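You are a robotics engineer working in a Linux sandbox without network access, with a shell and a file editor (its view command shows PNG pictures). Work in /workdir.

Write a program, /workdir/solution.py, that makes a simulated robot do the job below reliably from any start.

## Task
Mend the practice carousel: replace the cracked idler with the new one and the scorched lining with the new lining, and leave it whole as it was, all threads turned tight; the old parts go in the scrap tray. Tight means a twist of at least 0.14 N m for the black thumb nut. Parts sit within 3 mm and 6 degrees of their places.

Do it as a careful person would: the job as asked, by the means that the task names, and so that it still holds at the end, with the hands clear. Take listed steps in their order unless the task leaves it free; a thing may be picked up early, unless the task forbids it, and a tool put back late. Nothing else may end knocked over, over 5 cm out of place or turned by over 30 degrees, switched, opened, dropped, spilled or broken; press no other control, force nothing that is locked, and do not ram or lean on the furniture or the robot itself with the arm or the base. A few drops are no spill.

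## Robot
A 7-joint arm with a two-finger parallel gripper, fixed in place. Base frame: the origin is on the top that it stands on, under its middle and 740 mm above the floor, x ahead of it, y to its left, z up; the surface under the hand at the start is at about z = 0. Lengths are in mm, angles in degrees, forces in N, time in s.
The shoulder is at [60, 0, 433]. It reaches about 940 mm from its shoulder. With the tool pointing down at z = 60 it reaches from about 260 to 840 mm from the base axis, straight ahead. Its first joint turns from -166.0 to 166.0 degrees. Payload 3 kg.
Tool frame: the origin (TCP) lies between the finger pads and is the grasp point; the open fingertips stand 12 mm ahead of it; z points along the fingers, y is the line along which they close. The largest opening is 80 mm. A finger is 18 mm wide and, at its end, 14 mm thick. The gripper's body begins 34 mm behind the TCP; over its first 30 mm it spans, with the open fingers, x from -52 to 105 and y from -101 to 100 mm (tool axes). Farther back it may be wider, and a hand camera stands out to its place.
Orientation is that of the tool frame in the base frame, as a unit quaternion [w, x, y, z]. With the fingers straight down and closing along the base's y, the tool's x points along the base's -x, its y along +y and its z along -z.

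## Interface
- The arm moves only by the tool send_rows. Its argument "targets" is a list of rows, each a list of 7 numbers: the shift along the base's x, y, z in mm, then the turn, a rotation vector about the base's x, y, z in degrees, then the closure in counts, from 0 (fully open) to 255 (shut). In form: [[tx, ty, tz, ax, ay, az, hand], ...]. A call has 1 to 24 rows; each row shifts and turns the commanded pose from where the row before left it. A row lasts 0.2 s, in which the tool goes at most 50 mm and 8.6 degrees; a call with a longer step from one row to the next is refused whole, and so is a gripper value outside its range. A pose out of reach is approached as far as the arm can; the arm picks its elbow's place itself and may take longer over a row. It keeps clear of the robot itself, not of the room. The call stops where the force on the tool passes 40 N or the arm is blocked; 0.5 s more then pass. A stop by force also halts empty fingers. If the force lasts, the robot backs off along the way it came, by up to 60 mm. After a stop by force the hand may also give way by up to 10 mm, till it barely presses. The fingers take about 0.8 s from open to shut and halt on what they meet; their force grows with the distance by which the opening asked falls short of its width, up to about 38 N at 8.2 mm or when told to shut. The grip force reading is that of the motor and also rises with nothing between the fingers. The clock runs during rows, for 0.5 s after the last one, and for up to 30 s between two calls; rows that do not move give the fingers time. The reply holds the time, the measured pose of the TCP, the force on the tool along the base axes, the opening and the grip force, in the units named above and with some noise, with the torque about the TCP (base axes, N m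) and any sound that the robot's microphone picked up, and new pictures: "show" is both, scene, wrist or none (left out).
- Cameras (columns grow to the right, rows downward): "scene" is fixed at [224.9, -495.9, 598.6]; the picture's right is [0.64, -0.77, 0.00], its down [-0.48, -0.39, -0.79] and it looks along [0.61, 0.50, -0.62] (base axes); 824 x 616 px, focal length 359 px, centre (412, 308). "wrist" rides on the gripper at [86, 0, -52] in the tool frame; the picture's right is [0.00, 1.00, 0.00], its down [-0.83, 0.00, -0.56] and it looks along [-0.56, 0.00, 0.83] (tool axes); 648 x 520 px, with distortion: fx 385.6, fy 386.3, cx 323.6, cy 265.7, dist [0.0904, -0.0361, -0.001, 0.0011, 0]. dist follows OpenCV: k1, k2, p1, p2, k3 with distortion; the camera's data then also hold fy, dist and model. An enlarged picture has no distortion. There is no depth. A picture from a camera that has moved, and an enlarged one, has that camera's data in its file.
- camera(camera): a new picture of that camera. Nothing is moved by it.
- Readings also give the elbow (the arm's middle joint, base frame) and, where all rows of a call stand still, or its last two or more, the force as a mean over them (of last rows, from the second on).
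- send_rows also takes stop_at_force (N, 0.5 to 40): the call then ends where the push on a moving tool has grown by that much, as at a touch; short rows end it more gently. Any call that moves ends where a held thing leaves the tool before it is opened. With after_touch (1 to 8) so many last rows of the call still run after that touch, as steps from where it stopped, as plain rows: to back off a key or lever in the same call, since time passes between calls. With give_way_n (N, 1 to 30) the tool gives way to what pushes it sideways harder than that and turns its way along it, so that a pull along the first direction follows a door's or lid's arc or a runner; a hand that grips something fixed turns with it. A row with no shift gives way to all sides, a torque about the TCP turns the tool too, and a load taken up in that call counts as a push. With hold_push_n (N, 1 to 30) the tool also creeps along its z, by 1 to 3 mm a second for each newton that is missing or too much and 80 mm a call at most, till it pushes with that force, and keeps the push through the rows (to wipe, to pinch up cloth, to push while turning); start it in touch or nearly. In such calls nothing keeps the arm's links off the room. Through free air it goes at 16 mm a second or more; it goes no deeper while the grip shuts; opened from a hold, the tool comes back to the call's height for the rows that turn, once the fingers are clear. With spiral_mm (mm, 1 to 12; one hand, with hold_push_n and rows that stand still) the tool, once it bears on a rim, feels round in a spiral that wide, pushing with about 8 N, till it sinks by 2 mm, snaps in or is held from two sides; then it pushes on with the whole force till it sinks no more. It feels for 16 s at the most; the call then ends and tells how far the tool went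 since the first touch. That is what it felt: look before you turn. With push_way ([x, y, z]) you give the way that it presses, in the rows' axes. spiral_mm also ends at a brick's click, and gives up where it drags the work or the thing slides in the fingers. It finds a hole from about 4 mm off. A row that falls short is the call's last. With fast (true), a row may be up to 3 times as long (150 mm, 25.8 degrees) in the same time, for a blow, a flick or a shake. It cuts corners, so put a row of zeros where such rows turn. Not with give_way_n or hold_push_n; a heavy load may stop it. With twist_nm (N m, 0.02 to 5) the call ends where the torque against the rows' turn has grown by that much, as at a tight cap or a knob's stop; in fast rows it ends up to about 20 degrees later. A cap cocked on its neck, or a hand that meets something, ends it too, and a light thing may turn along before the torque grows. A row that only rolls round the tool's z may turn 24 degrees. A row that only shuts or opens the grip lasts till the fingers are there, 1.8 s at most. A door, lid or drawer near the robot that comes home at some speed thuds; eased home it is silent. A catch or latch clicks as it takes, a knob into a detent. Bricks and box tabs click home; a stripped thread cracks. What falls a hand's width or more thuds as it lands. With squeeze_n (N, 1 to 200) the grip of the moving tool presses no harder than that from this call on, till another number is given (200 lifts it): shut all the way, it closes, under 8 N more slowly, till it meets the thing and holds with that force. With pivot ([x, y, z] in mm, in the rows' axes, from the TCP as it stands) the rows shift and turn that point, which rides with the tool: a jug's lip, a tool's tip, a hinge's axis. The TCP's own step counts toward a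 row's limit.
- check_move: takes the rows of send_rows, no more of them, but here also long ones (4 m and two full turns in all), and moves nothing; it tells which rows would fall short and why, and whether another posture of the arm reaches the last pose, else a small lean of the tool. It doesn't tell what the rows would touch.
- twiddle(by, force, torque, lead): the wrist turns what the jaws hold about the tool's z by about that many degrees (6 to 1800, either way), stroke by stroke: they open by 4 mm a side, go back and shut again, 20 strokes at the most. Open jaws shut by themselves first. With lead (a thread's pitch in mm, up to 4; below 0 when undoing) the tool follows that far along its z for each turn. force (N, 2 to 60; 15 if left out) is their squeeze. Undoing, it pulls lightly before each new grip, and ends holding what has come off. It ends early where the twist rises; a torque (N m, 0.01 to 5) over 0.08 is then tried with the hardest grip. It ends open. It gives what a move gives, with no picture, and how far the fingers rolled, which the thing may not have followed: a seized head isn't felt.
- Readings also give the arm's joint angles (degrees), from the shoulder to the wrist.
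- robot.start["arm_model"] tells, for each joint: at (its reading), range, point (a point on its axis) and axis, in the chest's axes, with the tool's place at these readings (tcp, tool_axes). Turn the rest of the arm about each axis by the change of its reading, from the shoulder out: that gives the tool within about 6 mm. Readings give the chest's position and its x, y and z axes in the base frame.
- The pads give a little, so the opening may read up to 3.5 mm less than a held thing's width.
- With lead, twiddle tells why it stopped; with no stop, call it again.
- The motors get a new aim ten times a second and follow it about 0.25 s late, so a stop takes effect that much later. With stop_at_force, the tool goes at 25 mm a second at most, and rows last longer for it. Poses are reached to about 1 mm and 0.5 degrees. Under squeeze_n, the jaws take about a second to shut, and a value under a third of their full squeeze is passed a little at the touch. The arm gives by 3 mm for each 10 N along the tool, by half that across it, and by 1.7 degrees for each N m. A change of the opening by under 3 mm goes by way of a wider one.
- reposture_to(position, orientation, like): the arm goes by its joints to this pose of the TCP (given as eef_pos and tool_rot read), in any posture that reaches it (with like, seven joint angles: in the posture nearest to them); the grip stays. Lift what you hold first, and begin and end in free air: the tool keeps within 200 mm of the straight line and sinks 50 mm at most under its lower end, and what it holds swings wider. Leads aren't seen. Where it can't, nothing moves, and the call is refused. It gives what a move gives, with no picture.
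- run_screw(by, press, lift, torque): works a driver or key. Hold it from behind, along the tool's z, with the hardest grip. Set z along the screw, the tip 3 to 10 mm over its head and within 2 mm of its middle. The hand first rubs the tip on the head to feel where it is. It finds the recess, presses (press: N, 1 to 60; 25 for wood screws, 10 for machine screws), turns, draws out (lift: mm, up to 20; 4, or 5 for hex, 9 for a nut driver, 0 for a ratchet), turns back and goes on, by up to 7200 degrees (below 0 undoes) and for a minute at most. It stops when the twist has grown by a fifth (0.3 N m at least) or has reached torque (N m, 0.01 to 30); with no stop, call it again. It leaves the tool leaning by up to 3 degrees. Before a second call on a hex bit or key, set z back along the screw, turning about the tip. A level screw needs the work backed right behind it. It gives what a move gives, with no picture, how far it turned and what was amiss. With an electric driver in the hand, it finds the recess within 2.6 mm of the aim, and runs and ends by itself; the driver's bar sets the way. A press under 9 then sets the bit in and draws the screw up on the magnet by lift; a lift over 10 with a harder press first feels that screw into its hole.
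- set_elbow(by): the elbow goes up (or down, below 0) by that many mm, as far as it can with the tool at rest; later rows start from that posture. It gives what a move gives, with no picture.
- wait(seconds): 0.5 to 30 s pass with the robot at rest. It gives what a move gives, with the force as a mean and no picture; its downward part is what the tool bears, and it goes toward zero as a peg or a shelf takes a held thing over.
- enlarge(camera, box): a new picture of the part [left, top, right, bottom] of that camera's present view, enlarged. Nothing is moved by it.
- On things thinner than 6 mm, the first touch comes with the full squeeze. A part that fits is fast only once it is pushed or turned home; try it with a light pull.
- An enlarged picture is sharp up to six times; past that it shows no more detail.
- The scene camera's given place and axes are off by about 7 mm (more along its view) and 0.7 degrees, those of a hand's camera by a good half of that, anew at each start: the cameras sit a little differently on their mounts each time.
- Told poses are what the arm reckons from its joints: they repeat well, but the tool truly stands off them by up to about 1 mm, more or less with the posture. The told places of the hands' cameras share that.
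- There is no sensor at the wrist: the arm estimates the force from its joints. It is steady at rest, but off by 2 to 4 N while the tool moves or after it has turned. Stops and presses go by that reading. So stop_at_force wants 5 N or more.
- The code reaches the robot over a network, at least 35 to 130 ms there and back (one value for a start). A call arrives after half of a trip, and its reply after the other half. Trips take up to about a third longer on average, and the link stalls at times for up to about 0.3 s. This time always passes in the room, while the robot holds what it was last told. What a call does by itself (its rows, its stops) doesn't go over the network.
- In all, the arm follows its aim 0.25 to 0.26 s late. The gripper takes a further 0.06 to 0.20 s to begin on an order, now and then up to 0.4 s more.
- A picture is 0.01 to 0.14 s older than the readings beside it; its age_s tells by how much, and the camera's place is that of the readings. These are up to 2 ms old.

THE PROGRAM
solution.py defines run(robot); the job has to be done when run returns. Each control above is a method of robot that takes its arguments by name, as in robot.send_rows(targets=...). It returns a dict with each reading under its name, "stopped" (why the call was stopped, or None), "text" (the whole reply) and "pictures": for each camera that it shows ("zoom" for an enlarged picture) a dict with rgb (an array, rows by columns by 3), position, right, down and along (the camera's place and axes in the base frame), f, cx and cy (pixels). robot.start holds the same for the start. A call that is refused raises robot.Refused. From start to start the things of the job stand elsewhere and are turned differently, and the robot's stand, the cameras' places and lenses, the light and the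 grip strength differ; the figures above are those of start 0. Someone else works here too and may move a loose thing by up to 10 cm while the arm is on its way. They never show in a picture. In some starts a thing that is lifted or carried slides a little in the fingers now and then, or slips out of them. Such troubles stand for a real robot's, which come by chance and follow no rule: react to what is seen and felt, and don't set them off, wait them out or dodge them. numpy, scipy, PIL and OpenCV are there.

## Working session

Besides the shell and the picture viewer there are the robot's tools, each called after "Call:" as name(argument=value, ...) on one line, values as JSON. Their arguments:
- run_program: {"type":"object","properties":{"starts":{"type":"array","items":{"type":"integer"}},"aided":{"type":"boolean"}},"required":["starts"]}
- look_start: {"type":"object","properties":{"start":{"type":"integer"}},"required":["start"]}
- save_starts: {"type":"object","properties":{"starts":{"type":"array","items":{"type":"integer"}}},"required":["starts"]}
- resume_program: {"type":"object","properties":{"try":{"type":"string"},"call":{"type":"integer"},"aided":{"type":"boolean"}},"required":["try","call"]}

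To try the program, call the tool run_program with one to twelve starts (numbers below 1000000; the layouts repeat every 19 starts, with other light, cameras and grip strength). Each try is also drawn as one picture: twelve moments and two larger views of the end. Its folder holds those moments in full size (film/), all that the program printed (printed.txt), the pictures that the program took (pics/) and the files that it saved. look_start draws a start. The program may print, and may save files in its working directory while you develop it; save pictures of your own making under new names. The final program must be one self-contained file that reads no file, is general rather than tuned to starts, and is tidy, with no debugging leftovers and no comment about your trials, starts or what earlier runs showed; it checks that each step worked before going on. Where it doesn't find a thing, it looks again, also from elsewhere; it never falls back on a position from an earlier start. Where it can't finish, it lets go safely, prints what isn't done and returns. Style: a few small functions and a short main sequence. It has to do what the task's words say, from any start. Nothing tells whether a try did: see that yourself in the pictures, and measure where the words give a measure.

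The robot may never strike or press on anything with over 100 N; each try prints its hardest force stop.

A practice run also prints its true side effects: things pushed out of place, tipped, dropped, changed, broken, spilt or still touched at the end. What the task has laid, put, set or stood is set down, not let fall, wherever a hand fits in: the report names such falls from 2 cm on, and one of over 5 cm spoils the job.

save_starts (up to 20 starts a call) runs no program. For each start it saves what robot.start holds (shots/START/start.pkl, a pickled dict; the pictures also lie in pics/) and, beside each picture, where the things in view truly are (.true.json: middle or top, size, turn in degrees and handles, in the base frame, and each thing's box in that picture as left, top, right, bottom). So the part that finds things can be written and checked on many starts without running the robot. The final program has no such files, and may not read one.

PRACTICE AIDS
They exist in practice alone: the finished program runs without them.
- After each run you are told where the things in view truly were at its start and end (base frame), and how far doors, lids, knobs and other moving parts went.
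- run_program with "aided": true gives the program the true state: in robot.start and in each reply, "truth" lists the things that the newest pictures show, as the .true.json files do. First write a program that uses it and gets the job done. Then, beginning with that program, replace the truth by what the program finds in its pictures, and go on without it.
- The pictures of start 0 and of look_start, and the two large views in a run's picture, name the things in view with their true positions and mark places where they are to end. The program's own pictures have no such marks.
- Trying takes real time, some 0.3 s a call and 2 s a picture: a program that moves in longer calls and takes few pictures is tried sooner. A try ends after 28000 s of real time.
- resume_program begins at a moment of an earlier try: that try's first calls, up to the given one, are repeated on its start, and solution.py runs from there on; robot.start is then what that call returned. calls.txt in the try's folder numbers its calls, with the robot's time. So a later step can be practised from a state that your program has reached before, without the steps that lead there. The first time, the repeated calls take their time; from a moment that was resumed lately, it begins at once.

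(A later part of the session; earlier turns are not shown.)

Call:
run_program(starts=[0,1,2,3,4,5,7,8,9,11], aided=true)

```text
start 0: the program ran to its end; ended at 70 s after 47 calls; force stops 0; side effects: none; picture: runs/017_start0/film.png
truly, at the start (base frame, mm): new idler middle [702.0, -283.0, 7.0], turned 14.0 degrees; new lining middle [587.0, -318.0, 22.0], turned -30.0 degrees; carousel disc middle [622.0, -155.0, 86.0], turned -45.0 degrees; black thumb nut middle [622.0, -155.0, 108.0], turned -45.0 degrees; scrap tray top [870.0, -290.0, 4.0], turned -45.0 degrees
truly, at the end (base frame, mm): new idler middle [702.0, -283.0, 7.0], turned 14.0 degrees; new lining middle [587.0, -318.0, 22.0], turned -30.0 degrees; carousel disc middle [622.0, -155.0, 86.0], turned -45.0 degrees; black thumb nut middle [622.0, -155.0, 108.0], turned -45.0 degrees; scrap tray top [870.0, -290.0, 4.0], turned -45.0 degrees; spares board middle [620.0, -337.0, 13.0], turned -30.0 degrees; leaflet middle [841.0, 35.0, 133.0], turned -48.0 degrees; scrap tray middle [870.0, -290.0, 15.0], turned -45.0 degrees
[70s #47] Not done: the carousel doesn't show from close by.

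start 1: the program ran to its end; ended at 70 s after 46 calls; force stops 0; side effects: none; picture: runs/017_start1/film.png
truly, at the start (base frame, mm): new idler middle [537.0, 106.0, 7.0], turned -77.0 degrees; new lining middle [684.0, 54.0, 22.0], turned 7.0 degrees; carousel disc middle [400.0, 130.0, 86.0], turned 0.0 degrees; black thumb nut middle [400.0, 130.0, 108.0], turned 0.0 degrees; scrap tray top [670.0, 210.0, 4.0], turned 0.0 degrees; leaflet middle [400.0, 403.0, 133.0], turned -5.0 degrees; scrap tray middle [670.0, 210.0, 15.0], turned 0.0 degrees
truly, at the end (base frame, mm): new idler middle [537.0, 106.0, 7.0], turned -77.0 degrees; new lining middle [684.0, 54.0, 22.0], turned 7.0 degrees; carousel disc middle [400.0, 130.0, 86.0], turned 0.0 degrees; black thumb nut middle [400.0, 130.0, 108.0], turned 0.0 degrees; scrap tray top [670.0, 210.0, 4.0], turned 0.0 degrees; leaflet middle [400.0, 403.0, 133.0], turned -5.0 degrees; scrap tray middle [670.0, 210.0, 15.0], turned 0.0 degrees; spares board middle [721.0, 58.0, 13.0], turned 7.0 degrees
[70s #46] Not done: the carousel doesn't show from close by.

start 2: the program ran to its end; ended at 1008 s after 491 calls; force stops 0; side effects: none; picture: runs/017_start2/film.png
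truly, at the start (base frame, mm): new idler middle [872.0, 162.0, 7.0], turned -148.0 degrees; new lining middle [703.0, 95.0, 22.0], turned 20.0 degrees; carousel disc middle [500.0, 180.0, 86.0], turned 0.0 degrees; black thumb nut middle [500.0, 180.0, 108.0], turned 0.0 degrees; scrap tray top [770.0, 260.0, 4.0], turned 0.0 degrees; leaflet middle [440.0, 410.0, 133.0], turned -2.0 degrees
truly, at the end (base frame, mm): carousel disc middle [500.0, 180.0, 86.0], turned -21.0 degrees; black thumb nut middle [500.0, 180.0, 108.0], turned 165.0 degrees; cracked idler middle [772.0, 234.0, 11.0], turned 105.0 degrees; scorched lining middle [727.0, 263.0, 8.0], turned 1.0 degrees; scrap tray top [773.0, 264.0, 4.0], turned 2.0 degrees; leaflet middle [440.0, 415.0, 133.0], turned -3.0 degrees; spares board middle [738.0, 108.0, 13.0], turned 20.0 degrees; scrap tray middle [773.0, 264.0, 15.0], turned 2.0 degrees
[339s #94] Trying again: the disc slipped out of the fingers.
[545s #242] Trying again: something is in the way of the new idler.
[552s #246] Trying again: something is in the way of the new idler.
[559s #250] Trying again: something is in the way of the new idler.
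[566s #254] Trying again: something is in the way of the new idler.
[1007s #491] The carousel is mended.

start 3: the program ran to its end; ended at 66 s after 45 calls; force stops 0; side effects: none; picture: runs/017_start3/film.png
truly, at the start (base frame, mm): new idler middle [619.0, 153.0, 12.0], turned 72.0 degrees; new lining middle [524.0, 74.0, 22.0], turned 16.0 degrees; carousel disc middle [350.0, 230.0, 86.0], turned 0.0 degrees; black thumb nut middle [350.0, 230.0, 108.0], turned 0.0 degrees; scrap tray top [620.0, 310.0, 4.0], turned 0.0 degrees; leaflet middle [380.0, 504.0, 133.0], turned 4.0 degrees
truly, at the end (base frame, mm): new idler middle [619.0, 153.0, 12.0], turned 72.0 degrees; new lining middle [524.0, 74.0, 22.0], turned 16.0 degrees; carousel disc middle [350.0, 230.0, 86.0], turned 0.0 degrees; black thumb nut middle [350.0, 230.0, 108.0], turned 0.0 degrees; scrap tray top [620.0, 310.0, 4.0], turned 0.0 degrees; leaflet middle [380.0, 504.0, 133.0], turned 4.0 degrees; spares board middle [561.0, 85.0, 13.0], turned 16.0 degrees; scrap tray middle [620.0, 310.0, 15.0], turned 0.0 degrees
[66s #45] Not done: the carousel doesn't show from close by.

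start 4: the program ran to its end; ended at 940 s after 453 calls; force stops 1, the hardest at 40 N; side effects: none; picture: runs/017_start4/film.png
truly, at the start (base frame, mm): new idler middle [732.0, 162.0, 12.0], turned -121.0 degrees; new lining middle [611.0, 201.0, 22.0], turned -3.0 degrees; carousel disc middle [450.0, 330.0, 86.0], turned 0.0 degrees; black thumb nut middle [450.0, 330.0, 108.0], turned 0.0 degrees; scrap tray top [720.0, 410.0, 4.0], turned 0.0 degrees
truly, at the end (base frame, mm): carousel disc middle [450.0, 330.0, 86.0], turned -42.0 degrees; black thumb nut middle [450.0, 330.0, 108.0], turned 134.0 degrees; cracked idler middle [738.0, 399.0, 11.0], turned 30.0 degrees; scorched lining middle [685.0, 407.0, 8.0], turned -7.0 degrees; scrap tray top [721.0, 410.0, 4.0], turned 0.0 degrees; leaflet middle [340.0, 572.0, 133.0], turned -3.0 degrees; spares board middle [649.0, 199.0, 13.0], turned -3.0 degrees; scrap tray middle [721.0, 410.0, 15.0], turned 0.0 degrees
[939s #453] The carousel is mended.

start 5: the program ran to its end; ended at 66 s after 44 calls; force stops 0; side effects: none; picture: runs/017_start5/film.png
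truly, at the start (base frame, mm): new idler middle [805.0, 141.0, 7.0], turned -107.0 degrees; new lining middle [683.0, 194.0, 22.0], turned -18.0 degrees; carousel disc middle [500.0, 280.0, 86.0], turned 0.0 degrees; black thumb nut middle [500.0, 280.0, 108.0], turned 0.0 degrees; scrap tray top [770.0, 360.0, 4.0], turned 0.0 degrees
truly, at the end (base frame, mm): new idler middle [805.0, 141.0, 7.0], turned -107.0 degrees; new lining middle [683.0, 194.0, 22.0], turned -18.0 degrees; carousel disc middle [500.0, 280.0, 86.0], turned 0.0 degrees; black thumb nut middle [500.0, 280.0, 108.0], turned 0.0 degrees; scrap tray top [770.0, 360.0, 4.0], turned 0.0 degrees; leaflet middle [549.0, 555.0, 133.0], turned 1.0 degrees; spares board middle [719.0, 182.0, 13.0], turned -18.0 degrees; scrap tray middle [770.0, 360.0, 15.0], turned 0.0 degrees
[66s #44] Not done: the carousel doesn't show from close by.

start 7: the program ran to its end; ended at 943 s after 455 calls; force stops 0; side effects: none; picture: runs/017_start7/film.png
truly, at the start (base frame, mm): new idler middle [777.0, 183.0, 7.0], turned 38.0 degrees; new lining middle [593.0, 179.0, 22.0], turned -8.0 degrees; carousel disc middle [400.0, 280.0, 86.0], turned 0.0 degrees; black thumb nut middle [400.0, 280.0, 108.0], turned 0.0 degrees; scrap tray top [629.0, 337.0, 4.0], turned -179.0 degrees; spares board middle [631.0, 174.0, 13.0], turned -8.0 degrees
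truly, at the end (base frame, mm): carousel disc middle [400.0, 280.0, 86.0], turned -41.0 degrees; black thumb nut middle [400.0, 280.0, 108.0], turned 134.0 degrees; cracked idler middle [638.0, 330.0, 11.0], turned 30.0 degrees; scorched lining middle [583.0, 339.0, 8.0], turned -6.0 degrees; scrap tray top [629.0, 337.0, 4.0], turned -179.0 degrees; scrap tray middle [629.0, 337.0, 15.0], turned -179.0 degrees; spares board middle [631.0, 174.0, 13.0], turned -8.0 degrees; leaflet middle [414.0, 579.0, 133.0], turned 0.0 degrees
[942s #455] The carousel is mended.

start 8: the program ran to its end; ended at 987 s after 471 calls; force stops 0; side effects: none; picture: runs/017_start8/film.png
truly, at the start (base frame, mm): new idler middle [811.0, 204.0, 14.0], turned -178.0 degrees; new lining middle [704.0, 155.0, 22.0], turned 25.0 degrees; carousel disc middle [450.0, 280.0, 86.0], turned 0.0 degrees; black thumb nut middle [450.0, 280.0, 108.0], turned 0.0 degrees; scrap tray top [720.0, 360.0, 4.0], turned 0.0 degrees
truly, at the end (base frame, mm): carousel disc middle [450.0, 280.0, 86.0], turned -36.0 degrees; black thumb nut middle [450.0, 280.0, 108.0], turned 100.0 degrees; cracked idler middle [739.0, 329.0, 11.0], turned 76.0 degrees; scorched lining middle [676.0, 360.0, 8.0], turned -5.0 degrees; scrap tray top [721.0, 360.0, 4.0], turned 0.0 degrees; leaflet middle [339.0, 538.0, 133.0], turned -13.0 degrees; scrap tray middle [721.0, 360.0, 15.0], turned 0.0 degrees; spares board middle [739.0, 171.0, 13.0], turned 25.0 degrees
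[986s #471] The carousel is mended.

start 9: the program ran to its end; ended at 68 s after 47 calls; force stops 0; side effects: none; picture: runs/017_start9/film.png
truly, at the start (base frame, mm): new idler middle [800.0, 126.0, 14.0], turned -154.0 degrees; new lining middle [714.0, 146.0, 22.0], turned 17.0 degrees; carousel disc middle [550.0, 280.0, 86.0], turned 0.0 degrees; black thumb nut middle [550.0, 280.0, 108.0], turned 0.0 degrees; scrap tray top [820.0, 360.0, 4.0], turned 0.0 degrees
truly, at the end (base frame, mm): new idler middle [800.0, 126.0, 14.0], turned -154.0 degrees; carousel disc middle [550.0, 280.0, 86.0], turned 0.0 degrees; black thumb nut middle [550.0, 280.0, 108.0], turned 0.0 degrees; scrap tray top [820.0, 360.0, 4.0], turned 0.0 degrees; spares board middle [751.0, 157.0, 13.0], turned 17.0 degrees; leaflet middle [559.0, 568.0, 133.0], turned 3.0 degrees; scrap tray middle [820.0, 360.0, 15.0], turned 0.0 degrees
[68s #47] Not done: the carousel doesn't show from close by.

start 11: the program ran to its end; ended at 943 s after 461 calls; force stops 1, the hardest at 40 N; side effects: none; picture: runs/017_start11/film.png
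truly, at the start (base frame, mm): new idler middle [493.0, 155.0, 7.0], turned 178.0 degrees; new lining middle [585.0, 175.0, 22.0], turned 5.0 degrees; carousel disc middle [400.0, 280.0, 86.0], turned 0.0 degrees; black thumb nut middle [400.0, 280.0, 108.0], turned 0.0 degrees; scrap tray top [670.0, 360.0, 4.0], turned 0.0 degrees
truly, at the end (base frame, mm): carousel disc middle [400.0, 280.0, 86.0], turned -41.0 degrees; black thumb nut middle [400.0, 280.0, 108.0], turned 134.0 degrees; cracked idler middle [679.0, 348.0, 11.0], turned 29.0 degrees; scorched lining middle [627.0, 358.0, 8.0], turned -8.0 degrees; scrap tray top [671.0, 361.0, 4.0], turned 0.0 degrees; spares board middle [623.0, 178.0, 13.0], turned 5.0 degrees; leaflet middle [362.0, 587.0, 133.0], turned 9.0 degrees; scrap tray middle [671.0, 361.0, 15.0], turned 0.0 degrees
[443s #174] Trying again: the arm didn't get to [513.0 459.0  44.0]: stopped in row 7: the force on the tool passed its limit at 40 N (the readings are from after the stop); the commanded pose is now the measured one.
[449s #178] Trying again: something is in the way of the idler cap.
[456s #182] Trying again: something is in the way of the idler cap.
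[942s #461] The carousel is mended.
```

```bash
cd /workdir/dev && cat vis.py
```

```text
"""Mends the practice carousel: takes it apart, scraps the idler and the lining, fits the new ones and closes it.

Things are found by fitting their outlines to pictures from the wrist. Each step first looks where its part is,
and is repeated until a look shows the part where it belongs. Lengths are in mm, angles in degrees.
"""
from dataclasses import dataclass, field, replace

import cv2
import numpy as np
from scipy.spatial.transform import Rotation

# ---------------------------------------------------------------- geometry

UP = np.array([0.0, 0.0, 1.0])


def unit(v):
    return v / np.maximum(np.linalg.norm(v, axis=-1, keepdims=True), 1e-9)


def heading(degrees):
    """The level unit vector at that angle from the base's x."""
    a = np.radians(degrees)
    return np.stack([np.cos(a), np.sin(a), 0 * a], axis=-1)


def leaning(degrees, toward):
    return np.cos(np.radians(degrees)) * UP + np.sin(np.radians(degrees)) * heading(toward)


def bearing(v):
    return np.degrees(np.arctan2(v[1], v[0]))


def angle(a, b):
    return np.degrees(np.arccos(np.clip(np.dot(a, b), -1, 1)))


def wrap(degrees, near=0.0):
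    return (degrees - near + 180) % 360 - 180 + near


def at(point, z):
    return np.array([point[0], point[1], z], float)


def apart(a, b):
    return np.linalg.norm((a - b)[..., :2], axis=-1)


@dataclass
class Pose:
    """Where a thing's middle is, its upward axis, the way of its length, and how well the pictures bear that out."""
    centre: np.ndarray
    axis: np.ndarray = field(default_factory=UP.copy)
    way: np.ndarray = field(default_factory=lambda: heading(0))
    score: float = 0.0


def likeliest(poses):
    return sorted(poses, key=lambda pose: -pose.score)


# ---------------------------------------------------------------- the things of the job

@dataclass(frozen=True)
class Round:
    """A round part, in heights over its middle: drums (radius, foot, top) and further rings (radius, height).

    It is gripped by its first drum, with the TCP at the height grip, and looked for at tilts of up to tumble.
    """
    name: str
    drums: tuple
    rings: tuple = ()
    colour: tuple = None
    grip: float = 0
    tumble: float = 180

    radius = property(lambda self: self.drums[0][0])
    height = property(lambda self: -2 * min(drum[1] for drum in self.drums))
    span = property(lambda self: max(self.drums)[0])

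    def outline(self, pose, eye):
        """Points on the edges that show from eye, and the way that each edge runs."""
        side = unit(np.cross(pose.axis, eye - pose.centre + 1e-3))
        frame = np.array([np.cross(side, pose.axis), side, pose.axis])
        eye, points, ways = frame @ (eye - pose.centre), [], []
        for radius, height in [(drum[0], z) for drum in self.drums for z in drum[1:]] + list(self.rings):
            round_about = np.linspace(0, 360, int(16 * radius ** 0.5), endpoint=False)
            points.append(radius * heading(round_about) + height * UP)
            ways.append(heading(round_about + 90))
        for radius, foot, top in self.drums:
            limb = np.degrees(np.arccos(min(1, radius / eye[0])))
            for z in np.linspace(foot + 1, top - 1, int((top - foot) * unit(eye)[0] * (limb > 0))):
                points.append(radius * heading(np.array([limb, -limb])) + z * UP)
                ways.append([UP, UP])
        points, ways = np.concatenate(points), np.concatenate(ways)
        x, y, z = (points + np.array([0.5, 2, 5, 9, 14, 20])[:, None, None] * unit(eye - points)).T
        hidden = np.any([(np.hypot(x, y) < r) & (foot < z) & (z < top) for r, foot, top in self.drums], axis=(0, 2))
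        return pose.centre + points[~hidden] @ frame, ways[~hidden] @ frame

    def skin(self, pose):
        """Points that show the part's colour from any side."""
        radius, foot, top = max(self.drums)
        ring = 0.8 * radius * heading(np.arange(0, 360, 20)) + (0.8 * top + 0.2 * foot) * UP
        return pose.centre + tipping(pose.axis).apply(ring)

    def standing(self, centre):
        return [Pose(centre)]

    def lying(self, pose):
        """Poses with that centre and the axis turned every way."""
        return [Pose(pose.centre, leaning(tilt, toward))
                for tilt in (0, 14, 28, 48, 68, 90, 112, 135, 158, 180) if tilt <= self.tumble
                for toward in np.arange(0, 360, 360 / round(1 + 13 * np.sin(np.radians(tilt)) ** 0.7))]

    def outside(self, pose, points):
        """How far these points are outside its rim; below 0 inside."""
        return apart(points, pose.centre) - self.span

    def relief(self, pose, points):
        """Its height at these points, falling off steeply round it."""
        return np.max([pose.centre[2] + top - 4 * np.maximum(apart(points, pose.centre) - radius - 2, 0)
                       for radius, _, top in self.drums], axis=0)


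@dataclass(frozen=True)
class Oblong:
    """An oblong thing that lies flat; a hollow one has only walls."""
    name: str
    size: tuple
    height: float
    colour: tuple = None
    hollow: bool = False

    @property
    def span(self):
        return np.hypot(*self.size) / 2

    def axes(self, pose):
        return np.array([pose.way, np.cross(UP, pose.way)])

    def outline(self, pose, eye):
        corners = np.array([[1, 1], [-1, 1], [-1, -1], [1, -1]]) * self.size / 2 @ self.axes(pose)
        sides = np.roll(corners, 1, axis=0) - corners
        points = np.concatenate([corners + share * sides for share in np.linspace(0.08, 0.92, 30)])
        return pose.centre + points + self.height / 2 * UP, np.tile(unit(sides), (30, 1))

    def skin(self, pose):
        return pose.centre + 0.7 * (self.outline(pose, None)[0] - pose.centre)

    def standing(self, centre):
        return [Pose(centre, way=heading(toward)) for toward in range(0, 180, 5)]

    def lying(self, pose):
        return [pose]

    def outside(self, pose, points):
        """How far these points are outside its rim; below 0 inside."""
        return np.max(abs((points - pose.centre) @ self.axes(pose).T) - np.array(self.size) / 2, axis=-1)

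    def relief(self, pose, points):
        gap = self.outside(pose, points)
        return self.height - 4 * np.maximum((abs(gap + 2) - 2 if self.hollow else gap) - 2, 0)


NUT = Round("thumb nut", ((12.4, -3.4, 8), (7, -8, -3.4)), ((3.6, 8), (3.6, -8)), (34, 33, 32), grip=6)
DISC = Round("disc", ((19.9, -5, 13), (90.2, -13, -5)), ((5.5, 13),), (172, 172, 158), grip=9, tumble=50)
CAP = Round("idler cap", ((8.9, -7, 6.1),), ((2.8, -7),), (34, 56, 96), grip=7)
NEW_LINING = Round("new lining", ((27, -4, 4),), ((5.5, 4), (5.5, -4)), (155, 115, 62), grip=9.5, tumble=90)
NEW_IDLER = Round("new idler", ((17.9, -7, 7),), ((11.4, 7), (4.7, 7), (11.4, -7), (4.7, -7)), (135, 50, 30), grip=8,
                  tumble=90)
OLD_LINING = replace(NEW_LINING, name="scorched lining", colour=(70, 48, 30))
OLD_IDLER = replace(NEW_IDLER, name="cracked idler", colour=(75, 73, 68))
WHEEL = Round("drive wheel", ((27, -13, 13),))
SPINDLE = Round("spindle", ((5, -56, 56),))
BASE = Oblong("base", (200, 160), 36)
TRAY = Oblong("scrap tray", (180, 120), 30, (112, 48, 42), hollow=True)
BOARD = Oblong("spares board", (150, 80), 6, (160, 132, 88))

SEAT = {OLD_IDLER: 46, NEW_IDLER: 46, CAP: 61, WHEEL: 52, SPINDLE: 56, OLD_LINING: 69, NEW_LINING: 69, DISC: 86,
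        NUT: 108}


def tipping(axis):
    """The least turn that takes the upright to axis."""
    return Rotation.from_rotvec(unit(np.cross(UP, axis + [1e-6, 0, 0])) * angle(UP, axis), degrees=True)


# ---------------------------------------------------------------- pictures

class View:
    """A picture with its camera. mount is the camera's error: a shift and a turn in its own axes."""

    def __init__(self, picture, mount, rows=None):
        self.picture = picture
        self.rgb = cv2.GaussianBlur(picture["rgb"][:rows].astype(np.float32), (0, 0), 0.8)
        self.size = np.array(self.rgb.shape[1::-1])
        self.focal = np.array([picture["f"], picture.get("fy", picture["f"])])
        self.middle = np.array([picture["cx"], picture["cy"]]) - 0.5
        self.lens = np.array(picture.get("dist", np.zeros(5)), float)
        self.remount(mount)

    def remount(self, mount):
        told = np.array([self.picture[k] for k in ("right", "down", "along")])
        self.eye = self.picture["position"] + mount[:3] @ told
        self.axes = Rotation.from_rotvec(mount[3:], degrees=True).as_matrix() @ told

    def project(self, points):
        p = (points - self.eye) @ self.axes.T
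        x, y = (p[..., i] / np.maximum(p[..., 2], 1) for i in (0, 1))
        k1, k2, p1, p2, k3 = self.lens
        r2 = np.minimum(x * x + y * y, 1.3)
        k = 1 + r2 * (k1 + r2 * (k2 + r2 * k3)) + 2 * np.clip(p1 * y + p2 * x, -0.01, 0.01)
        return np.stack([x * k + p2 * r2, y * k + p1 * r2], -1) * self.focal + self.middle

    def ground(self):
        """The point of the table in the middle of the picture."""
        return self.eye - self.axes[2] * self.eye[2] / self.axes[2, 2]

    def scale(self, point):
        """Pixels per mm at this point."""
        return self.focal[0] / max((point - self.eye) @ self.axes[2], 20)

    def shows(self, pixels):
        return np.all((pixels > 3) & (pixels < self.size - 4), axis=-1)

    def flatten(self, origin, normal, reach, cell):
        """The picture laid onto a plane: its colours, the cells' places, which cells show, and the plane's axes."""
        plane = tipping(normal).apply(np.eye(3)[:2])
        ticks = np.arange(-int(reach / cell), int(reach / cell) + 1) * cell
        places = origin + np.stack(np.meshgrid(ticks, ticks), -1) @ plane
        pixels = self.project(places)
        blur = min(0.35 * cell * self.focal[0] / np.linalg.norm(origin - self.eye), 8)
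        return sample(cv2.GaussianBlur(self.rgb, (0, 0), blur), pixels), places, self.shows(pixels), plane


def sample(image, pixels):
    grid = np.clip(pixels, -9, 9999).astype(np.float32).reshape(-1, pixels.shape[-2], 2)
    values = cv2.remap(image, grid, None, cv2.INTER_LINEAR, borderMode=cv2.BORDER_REPLICATE)
    return values.reshape(pixels.shape[:-1] + image.shape[2:])


def tone(rgb):
    return np.log(np.asarray(rgb, np.float32) + 20)


def likeness(rgb, colour):
    """From 0 to 1: whether rgb may be that colour, in other light or paled by a gleam."""
    level = rgb @ np.full((3, 1), 1 / 3, np.float32) + 0.1
    tint, own = rgb / level - 1, np.float32(colour) / np.float32(colour).mean() - 1
    depth = np.clip(tint @ own / (own @ own + 1e-6), 0.6, 1.4)
    miss = (tint - depth[..., None] * own) * level / (level + 20)
    shade = np.log((level[..., 0] + 20) / (np.float32(colour).mean() + 20))
    return np.exp(-np.square(np.square(miss / 0.14) @ np.ones(3, np.float32)) - np.square(np.square(shade / 0.9)))


def trace(view, points, ways):
    """Where edges fall in the picture, and the directions across them."""
    pixels = view.project(points)
    return pixels, unit(view.project(points + 0.1 * ways) - pixels)[..., ::-1] * [1, -1]


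def evidence(view, thing, pose):
    """From 0 to 1: how much of the thing's outline lies on edges that run its way, with its colour inside."""
    pixels, across = trace(view, *thing.outline(pose, view.eye))
    across = across * max(1, 0.25 * view.scale(pose.centre))
    cross, along = (((tone(sample(view.rgb, pixels + d)) - tone(sample(view.rgb, pixels - d))) ** 2).sum(-1)
                    for d in (across, across[:, ::-1] * [1, -1]))
    seen = view.shows(pixels)
    edges = (seen * (cross - along) / (cross + along + 0.004)).sum() / max(seen.sum(), len(seen) / 2)
    skin = view.project(thing.skin(pose))
    colour = likeness(sample(view.rgb, skin), thing.colour) @ view.shows(skin) / max(view.shows(skin).sum(), 1)
    return edges * min(1, colour / 0.6)


def nearest_edges(view, points, ways, reach):
    """For each outline point: the picture's edge within reach, the direction across it and its weight."""
    pixels, across = trace(view, points, ways)
    span = max(reach * view.scale(points.mean(0)), 2.0)
    steps = np.linspace(-span, span, 25)
    profile = sample(view.rgb, pixels[:, None] + steps[:, None] * across[:, None])
    profile /= profile.mean(1, keepdims=True) + 20
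    slope = np.linalg.norm(profile[:, 2:] - profile[:, :-2], axis=-1) / max(span / 6, 1) ** 0.5
    left, mid, right = slope[:, :-2], slope[:, 1:-1], slope[:, 2:]
    merit = (mid >= left) * (mid > right) * mid ** 2 / (mid ** 2 + 0.006) * np.exp(-(steps[2:-2] / span) ** 2)
    best = np.arange(len(points)), merit.argmax(1)
    between = 0.5 * (right - left)[best] / np.maximum((2 * mid - left - right)[best], 1e-6)
    shift = steps[2:-2][best[1]] + np.clip(between, -1, 1) * span / 12
    return pixels + shift[:, None] * across, across / view.scale(points.mean(0)), merit[best] * view.shows(pixels)


def robust_step(misses, weight, reach, stiffness):
    """The change that brings misses(change) to nought, heedless of outliers; stiffness holds each number back."""
    change = np.zeros(len(stiffness))
    now = misses(change)
    slopes = np.stack([(misses(d * 0.01) - now) / 0.01 for d in np.eye(len(change))], 1)
    for spread in (0.5, 0.3, 0.2, 0.15):
        w = weight / (1 + ((now + slopes @ change) / (spread * reach)) ** 2) ** 2
        change = -np.linalg.solve(slopes.T @ (slopes * w[:, None]) + np.diag(stiffness), slopes.T @ (w * now))
    return change


FAINT, SEEN, SURE = 0.2, 0.35, 0.55
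FREE = (0.01, 0.01, 0.01, 0.003, 0.003, 0.003)
UNTURNED = (0.01, 0.01, 0.01, 1e9, 1e9, 1e9)
LEVEL = (0.01, 0.01, 1e9, 1e9, 1e9, 0.003)


def fit(views, thing, pose, stiffness=FREE, reaches=(3, 2, 2, 1.2, 1.2, 0.7, 0.7)):
    """Draws a thing's outline onto the edges in the pictures, starting from pose."""
    for reach in reaches:
        outlines = [thing.outline(pose, view.eye) for view in views]
        edges = [nearest_edges(view, *outline, reach) for view, outline in zip(views, outlines)]

        def misses(change):
            return np.concatenate([
                ((view.project(points + change[:3] + np.cross(np.radians(change[3:]), points - pose.centre))
                  - found) * across).sum(1) for view, (points, _), (found, across, _) in zip(views, outlines, edges)])

        change = robust_step(misses, np.concatenate([edge[2] for edge in edges]), reach, stiffness)
        turn = Rotation.from_rotvec(change[3:], degrees=True)
        pose = Pose(pose.centre + change[:3], turn.apply(pose.axis), turn.apply(pose.way))
    return replace(pose, score=np.mean([evidence(view, thing, pose) for view in views]))


def straightened(views, part, pose, axis):
    """The pose refitted with the expected axis, unless the pictures speak against that."""
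    straight = fit(views, part, replace(pose, axis=axis), UNTURNED, (1.5, 1, 0.7, 0.7))
    return straight if straight.score > 0.88 * pose.score and angle(pose.axis, axis) < 12 else pose


def edge_field(rgb):
    """Each cell's edge direction as a doubled angle, so that light-to-dark counts like dark-to-light."""
    gx, gy = cv2.Sobel(tone(rgb), -1, 1, 0) / 4, cv2.Sobel(tone(rgb), -1, 0, 1) / 4
    xx, yy, xy = (gx * gx).sum(-1), (gy * gy).sum(-1), (gx * gy).sum(-1)
    return [cv2.GaussianBlur(part / (xx + yy + 0.01), (0, 0), 0.8) for part in (xx - yy, 2 * xy)]


def search(view, thing, poses, reach, normal=UP, allowed=None):
    """Slides each of these poses, which share a centre, across normal to where it suits the picture best."""
    size = thing.span + thing.height
    cell = max(0.7, size / 45, reach / 200)
    half = int(2 * size / cell)
    origin = poses[0].centre + normal * thing.height / 2
    rgb, places, seen, plane = view.flatten(origin, normal, reach + size, cell)
    edges, colour = edge_field(rgb), likeness(rgb, thing.colour)
    within = (np.linalg.norm(places - origin, axis=-1) <= reach) & (allowed(places) if allowed else True)

    def on_plane(points):
        rays = points - view.eye
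        return (view.eye + rays * ((origin - view.eye) @ normal / (rays @ normal))[:, None] - origin) @ plane.T

    def mean_at(image, spots, weights=1.0):
        cells = np.clip(np.round(spots / cell).astype(int), -half, half)
        middle = abs(cells).max()
        stencil = np.zeros((2 * middle + 1,) * 2, np.float32)
        np.add.at(stencil, tuple(cells.T[::-1] + middle), weights / len(spots))
        return cv2.filter2D(image * seen, -1, stencil, borderType=cv2.BORDER_CONSTANT)

    found = []
    for pose in poses:
        points, ways = thing.outline(pose, view.eye)
        spots, skin = on_plane(points), on_plane(thing.skin(pose))
        x, y = unit(on_plane(points + 0.1 * ways) - spots).T
        shape = mean_at(edges[0], spots, y * y - x * x) + mean_at(edges[1], spots, -2 * x * y)
        match = within * mean_at(colour, skin) * (shape + 0.15 * (1 - mean_at(colour, 2 * skin - skin.mean(0))))
        _, score, _, (column, row) = cv2.minMaxLoc(match)
        found.append(replace(pose, centre=places[row, column] + pose.centre - origin, score=score))
    return likeliest(found)


def settle(view, thing, pose, reach):
    """The pose near this one that suits the picture best, however the thing lies."""
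    if isinstance(thing, Oblong):
        return fit([view], thing, pose, LEVEL, (8, 6, 4, 3, 2))
    tries = search(view, thing, thing.lying(pose), reach, unit(view.eye - pose.centre))
    return likeliest(fit([view], thing, start) for start in [pose] + tries[:5])[0]


def sightings(views, thing, centres, reach, allowed=None):
    """Where the thing may be, within reach of any of centres(view); the likeliest first."""
    rough = [(search(view, thing, thing.standing(centre), reach, UP, allowed)[0], view)
             for view in views for centre in centres(view)]
    rough.sort(key=lambda pair: -pair[0].score)
    return likeliest(settle(view, thing, pose, 0.6 * thing.span) for pose, view in rough[:2 + len(views)])


def calibrate(views, centre):
    """The wrist camera's mount error and the spindle's place, from pictures all round the closed carousel."""
    outlines = []
    for view in views:
        starts = [search(view, DISC, [Pose(at(centre, SEAT[DISC] + z))], 30)[0] for z in range(-12, 13, 4)]
        disc = likeliest(fit([view], DISC, fit([view], DISC, start, UNTURNED)) for start in starts)[0]
        nut = fit([view], NUT, replace(disc, centre=disc.centre + (SEAT[NUT] - SEAT[DISC]) * UP), LEVEL, (1.5, 1))
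        if disc.score < SEEN:
            raise Setback("the carousel doesn't show from close by")
        for part, pose in ((DISC, disc), (NUT, nut)):
            points, ways = part.outline(pose, view.eye)
            shape = tipping(pose.axis).inv().apply(points - pose.centre) + at(centre, SEAT[part])
            outlines.append((view, 6 if part is NUT else 8, shape, *nearest_edges(view, points, ways, 1)))

    def misses(change):
        for view in views:
            view.remount((found + change)[:6])
        return np.concatenate([((view.project(shape + at((found + change)[first:], 0)) - edge) * across).sum(1)
                               for view, first, shape, edge, across, _ in outlines])

    found, weight = np.zeros(10), np.concatenate([outline[-1] for outline in outlines])
    for reach in (30, 4, 1.5):
        found = found + robust_step(misses, weight, reach, [0.05] * 3 + [5] * 3 + [0.001] * 4)
    return found[:6], at(centre, 0) + at(found[6:], 0)
```

```bash
cd /workdir/dev && cat arm.py
```

```text
# ---------------------------------------------------------------- the arm

SHOULDER = np.array([60.0, 0.0, 433.0])
SHUT = 255
CARRY_HEIGHT = 148


class Setback(Exception):
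    """A step didn't work; it may be tried again."""


class Unfinished(Exception):
    """The job can't go on."""


def attitude(yaw, axis=UP):
    """The tool's turn when it points down axis and its camera looks toward yaw."""
    return tipping(axis) * Rotation.from_euler("yz", [180, yaw], degrees=True)


def outward(point):
    return bearing(point - SHOULDER)


def wrist_yaw(yaw, point):
    """The nearest yaw that the wrist can take over point."""
    return np.clip(wrap(yaw, outward(point) + 45), outward(point) - 100, outward(point) + 190)


def reaching(point):
    """The most upright axis with which the tool gets to point."""
    for lean in range(0, 45, 3):
        axis = leaning(-lean, outward(point))
        if np.linalg.norm(point + 210 * axis - 88 * leaning(90 - lean, outward(point)) - SHOULDER) < 700:
            break
    return axis


def hand_points(opening):
    """Points on the underside of the fingers, the palm and the camera, in the tool's frame."""
    fingers = [(x, side * (opening / 2 + y), z) for side in (-1, 1) for x in (-9, 0, 9)
               for y, z in ((0, 12), (7, 12), (14, 12), (20, -14), (27, -24))]
    palm = [(x, y, -34) for x in (-23, -8, 8, 23) for y in range(-102, 103, 12)]
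    return np.array(fingers + palm + [(x, y, -45) for x in (-52, -38, 70, 85, 100) for y in (-18, 0, 18)])


class Arm:
    """The robot, moved by absolute poses. aim, yaw and axis are the commanded pose, load the part that it holds."""

    def __init__(self, robot):
        self.robot, self.closure, self.load, self.mount = robot, 0, None, np.zeros(6)
        self.read(robot.start)

    def read(self, reply, aim=None):
        self.reply, self.pos, self.width = reply, np.array(reply["eef_pos"], float), reply["width"]
        self.turn = Rotation.from_quat(np.roll(reply["tool_rot"], -1))
        axis = self.turn.apply(-UP)
        yaw = bearing((tipping(axis).inv() * self.turn).apply([-1, 0, 0]))
        yaw = wrap(yaw, outward(self.pos) - reply["joint angles"][6])
        self.aim, self.yaw, self.axis = aim or (self.pos, yaw, axis)
        if self.load and (self.width < 4 or "left the tool" in (reply["stopped"] or "")):
            part, self.load = self.load, None
            raise Setback(f"the {part.name} slipped out of the fingers")
        return reply

    def rows_to(self, pos, yaw, axis, step):
        count = int(max(np.linalg.norm(pos - self.aim) / step, (abs(yaw - self.yaw) + angle(axis, self.axis)) / 8)) + 1
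        turns = [attitude(self.yaw + s * (yaw - self.yaw), unit(self.axis + s * (axis - self.axis)))
                 for s in np.linspace(0, 1, count + 1)]
        return [[*((pos - self.aim) / count).tolist(), *(b * a.inv()).as_rotvec(degrees=True).tolist(), self.closure]
                for a, b in zip(turns, turns[1:])]

    def send(self, pos, yaw=None, axis=None, step=30, **options):
        """Goes straight toward a pose, by step a row; tells whether nothing stopped it."""
        aim = pos, self.yaw if yaw is None else yaw, self.axis if axis is None else axis
        rows = self.rows_to(*aim, step)
        for first in range(0, len(rows), 24):
            reply = self.robot.send_rows(targets=rows[first:first + 24], **options)
            if reply["stopped"] or "out of reach" in reply["text"]:
                self.read(reply)
                return False
        self.read(reply, aim)
        return True

    def rest(self):
        """Lets the tool come to a standstill."""
        for _ in range(3):
            before = self.pos
            self.send(self.aim)
            if np.linalg.norm(self.pos - before) < 0.3:
                break

    def move(self, pos, yaw=None, axis=None, step=30, within=3.0):
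        """Goes to a pose through free air."""
        if not self.send(pos, yaw, axis, step):
            raise Setback(f"the arm didn't get to {np.round(pos)}: {self.reply['stopped'] or 'out of reach'}")
        for _ in range(4):
            if np.linalg.norm(self.pos - pos) > within:
                self.rest()
            if np.linalg.norm(self.pos - pos) > within:
                self.aim = pos + 0.8 * (self.pos - pos)
                self.send(pos)

    def lower(self, pos, force=6):
        """Goes slowly toward pos, till it gets there or touches something."""
        self.send(pos, step=2.5, stop_at_force=force)

    def travel(self, pos, yaw, axis=UP):
        """Goes up, across above everything on the table, and down to a pose."""
        if self.pos[2] < CARRY_HEIGHT - 3:
            self.move(at(self.aim, CARRY_HEIGHT), step=15)
        self.move(at(pos, max(pos[2], CARRY_HEIGHT)), yaw, axis)
        if pos[2] < CARRY_HEIGHT:
            self.move(pos, step=15)

    def open(self, width):
        self.load, self.closure = None, int(SHUT * (1 - min(width, 80) / 80))
        self.rest()

    def grip(self, part):
        self.closure = SHUT
        self.send(self.aim, squeeze_n=200)
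        self.rest()
        if not -4.5 < self.width - 2 * part.radius < 3:
            self.open(max(self.width, 2 * part.radius) + 10)
            raise Setback(f"the fingers didn't close round the {part.name}")
        self.load = part

    def unwind(self, toward):
        """Takes the plain elbow-up posture, high over the table."""
        self.send(at(self.aim, 380))
        self.read(self.robot.reposture_to(position=at(SHOULDER + 560 * heading(toward), 380).tolist(),
                                          orientation=np.roll(attitude(toward).as_quat(), 1).tolist(),
                                          like=[float(toward), 8, 0, 115, 0, 57, 0]))

    def look(self):
        """A picture from the wrist, without the rows in which the fingers show."""
        self.rest()
        picture = self.robot.camera(camera="wrist")["pictures"]["wrist"]
        return View(picture, self.mount, rows=int(0.7 * len(picture["rgb"])))

    def zoom(self, view, point, reach):
        """The present view, enlarged round point."""
        size = np.array(view.picture["rgb"].shape[1::-1])
        half = size * np.clip(1.2 * reach * view.scale(point) / size[1], 1 / 10, 1 / 2)
        middle = np.clip(view.project(point), half, size - half)
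        box = np.concatenate([middle - half, middle + half]).astype(int).tolist()
        return View(self.robot.enlarge(camera="wrist", box=box)["pictures"]["zoom"], self.mount)
```

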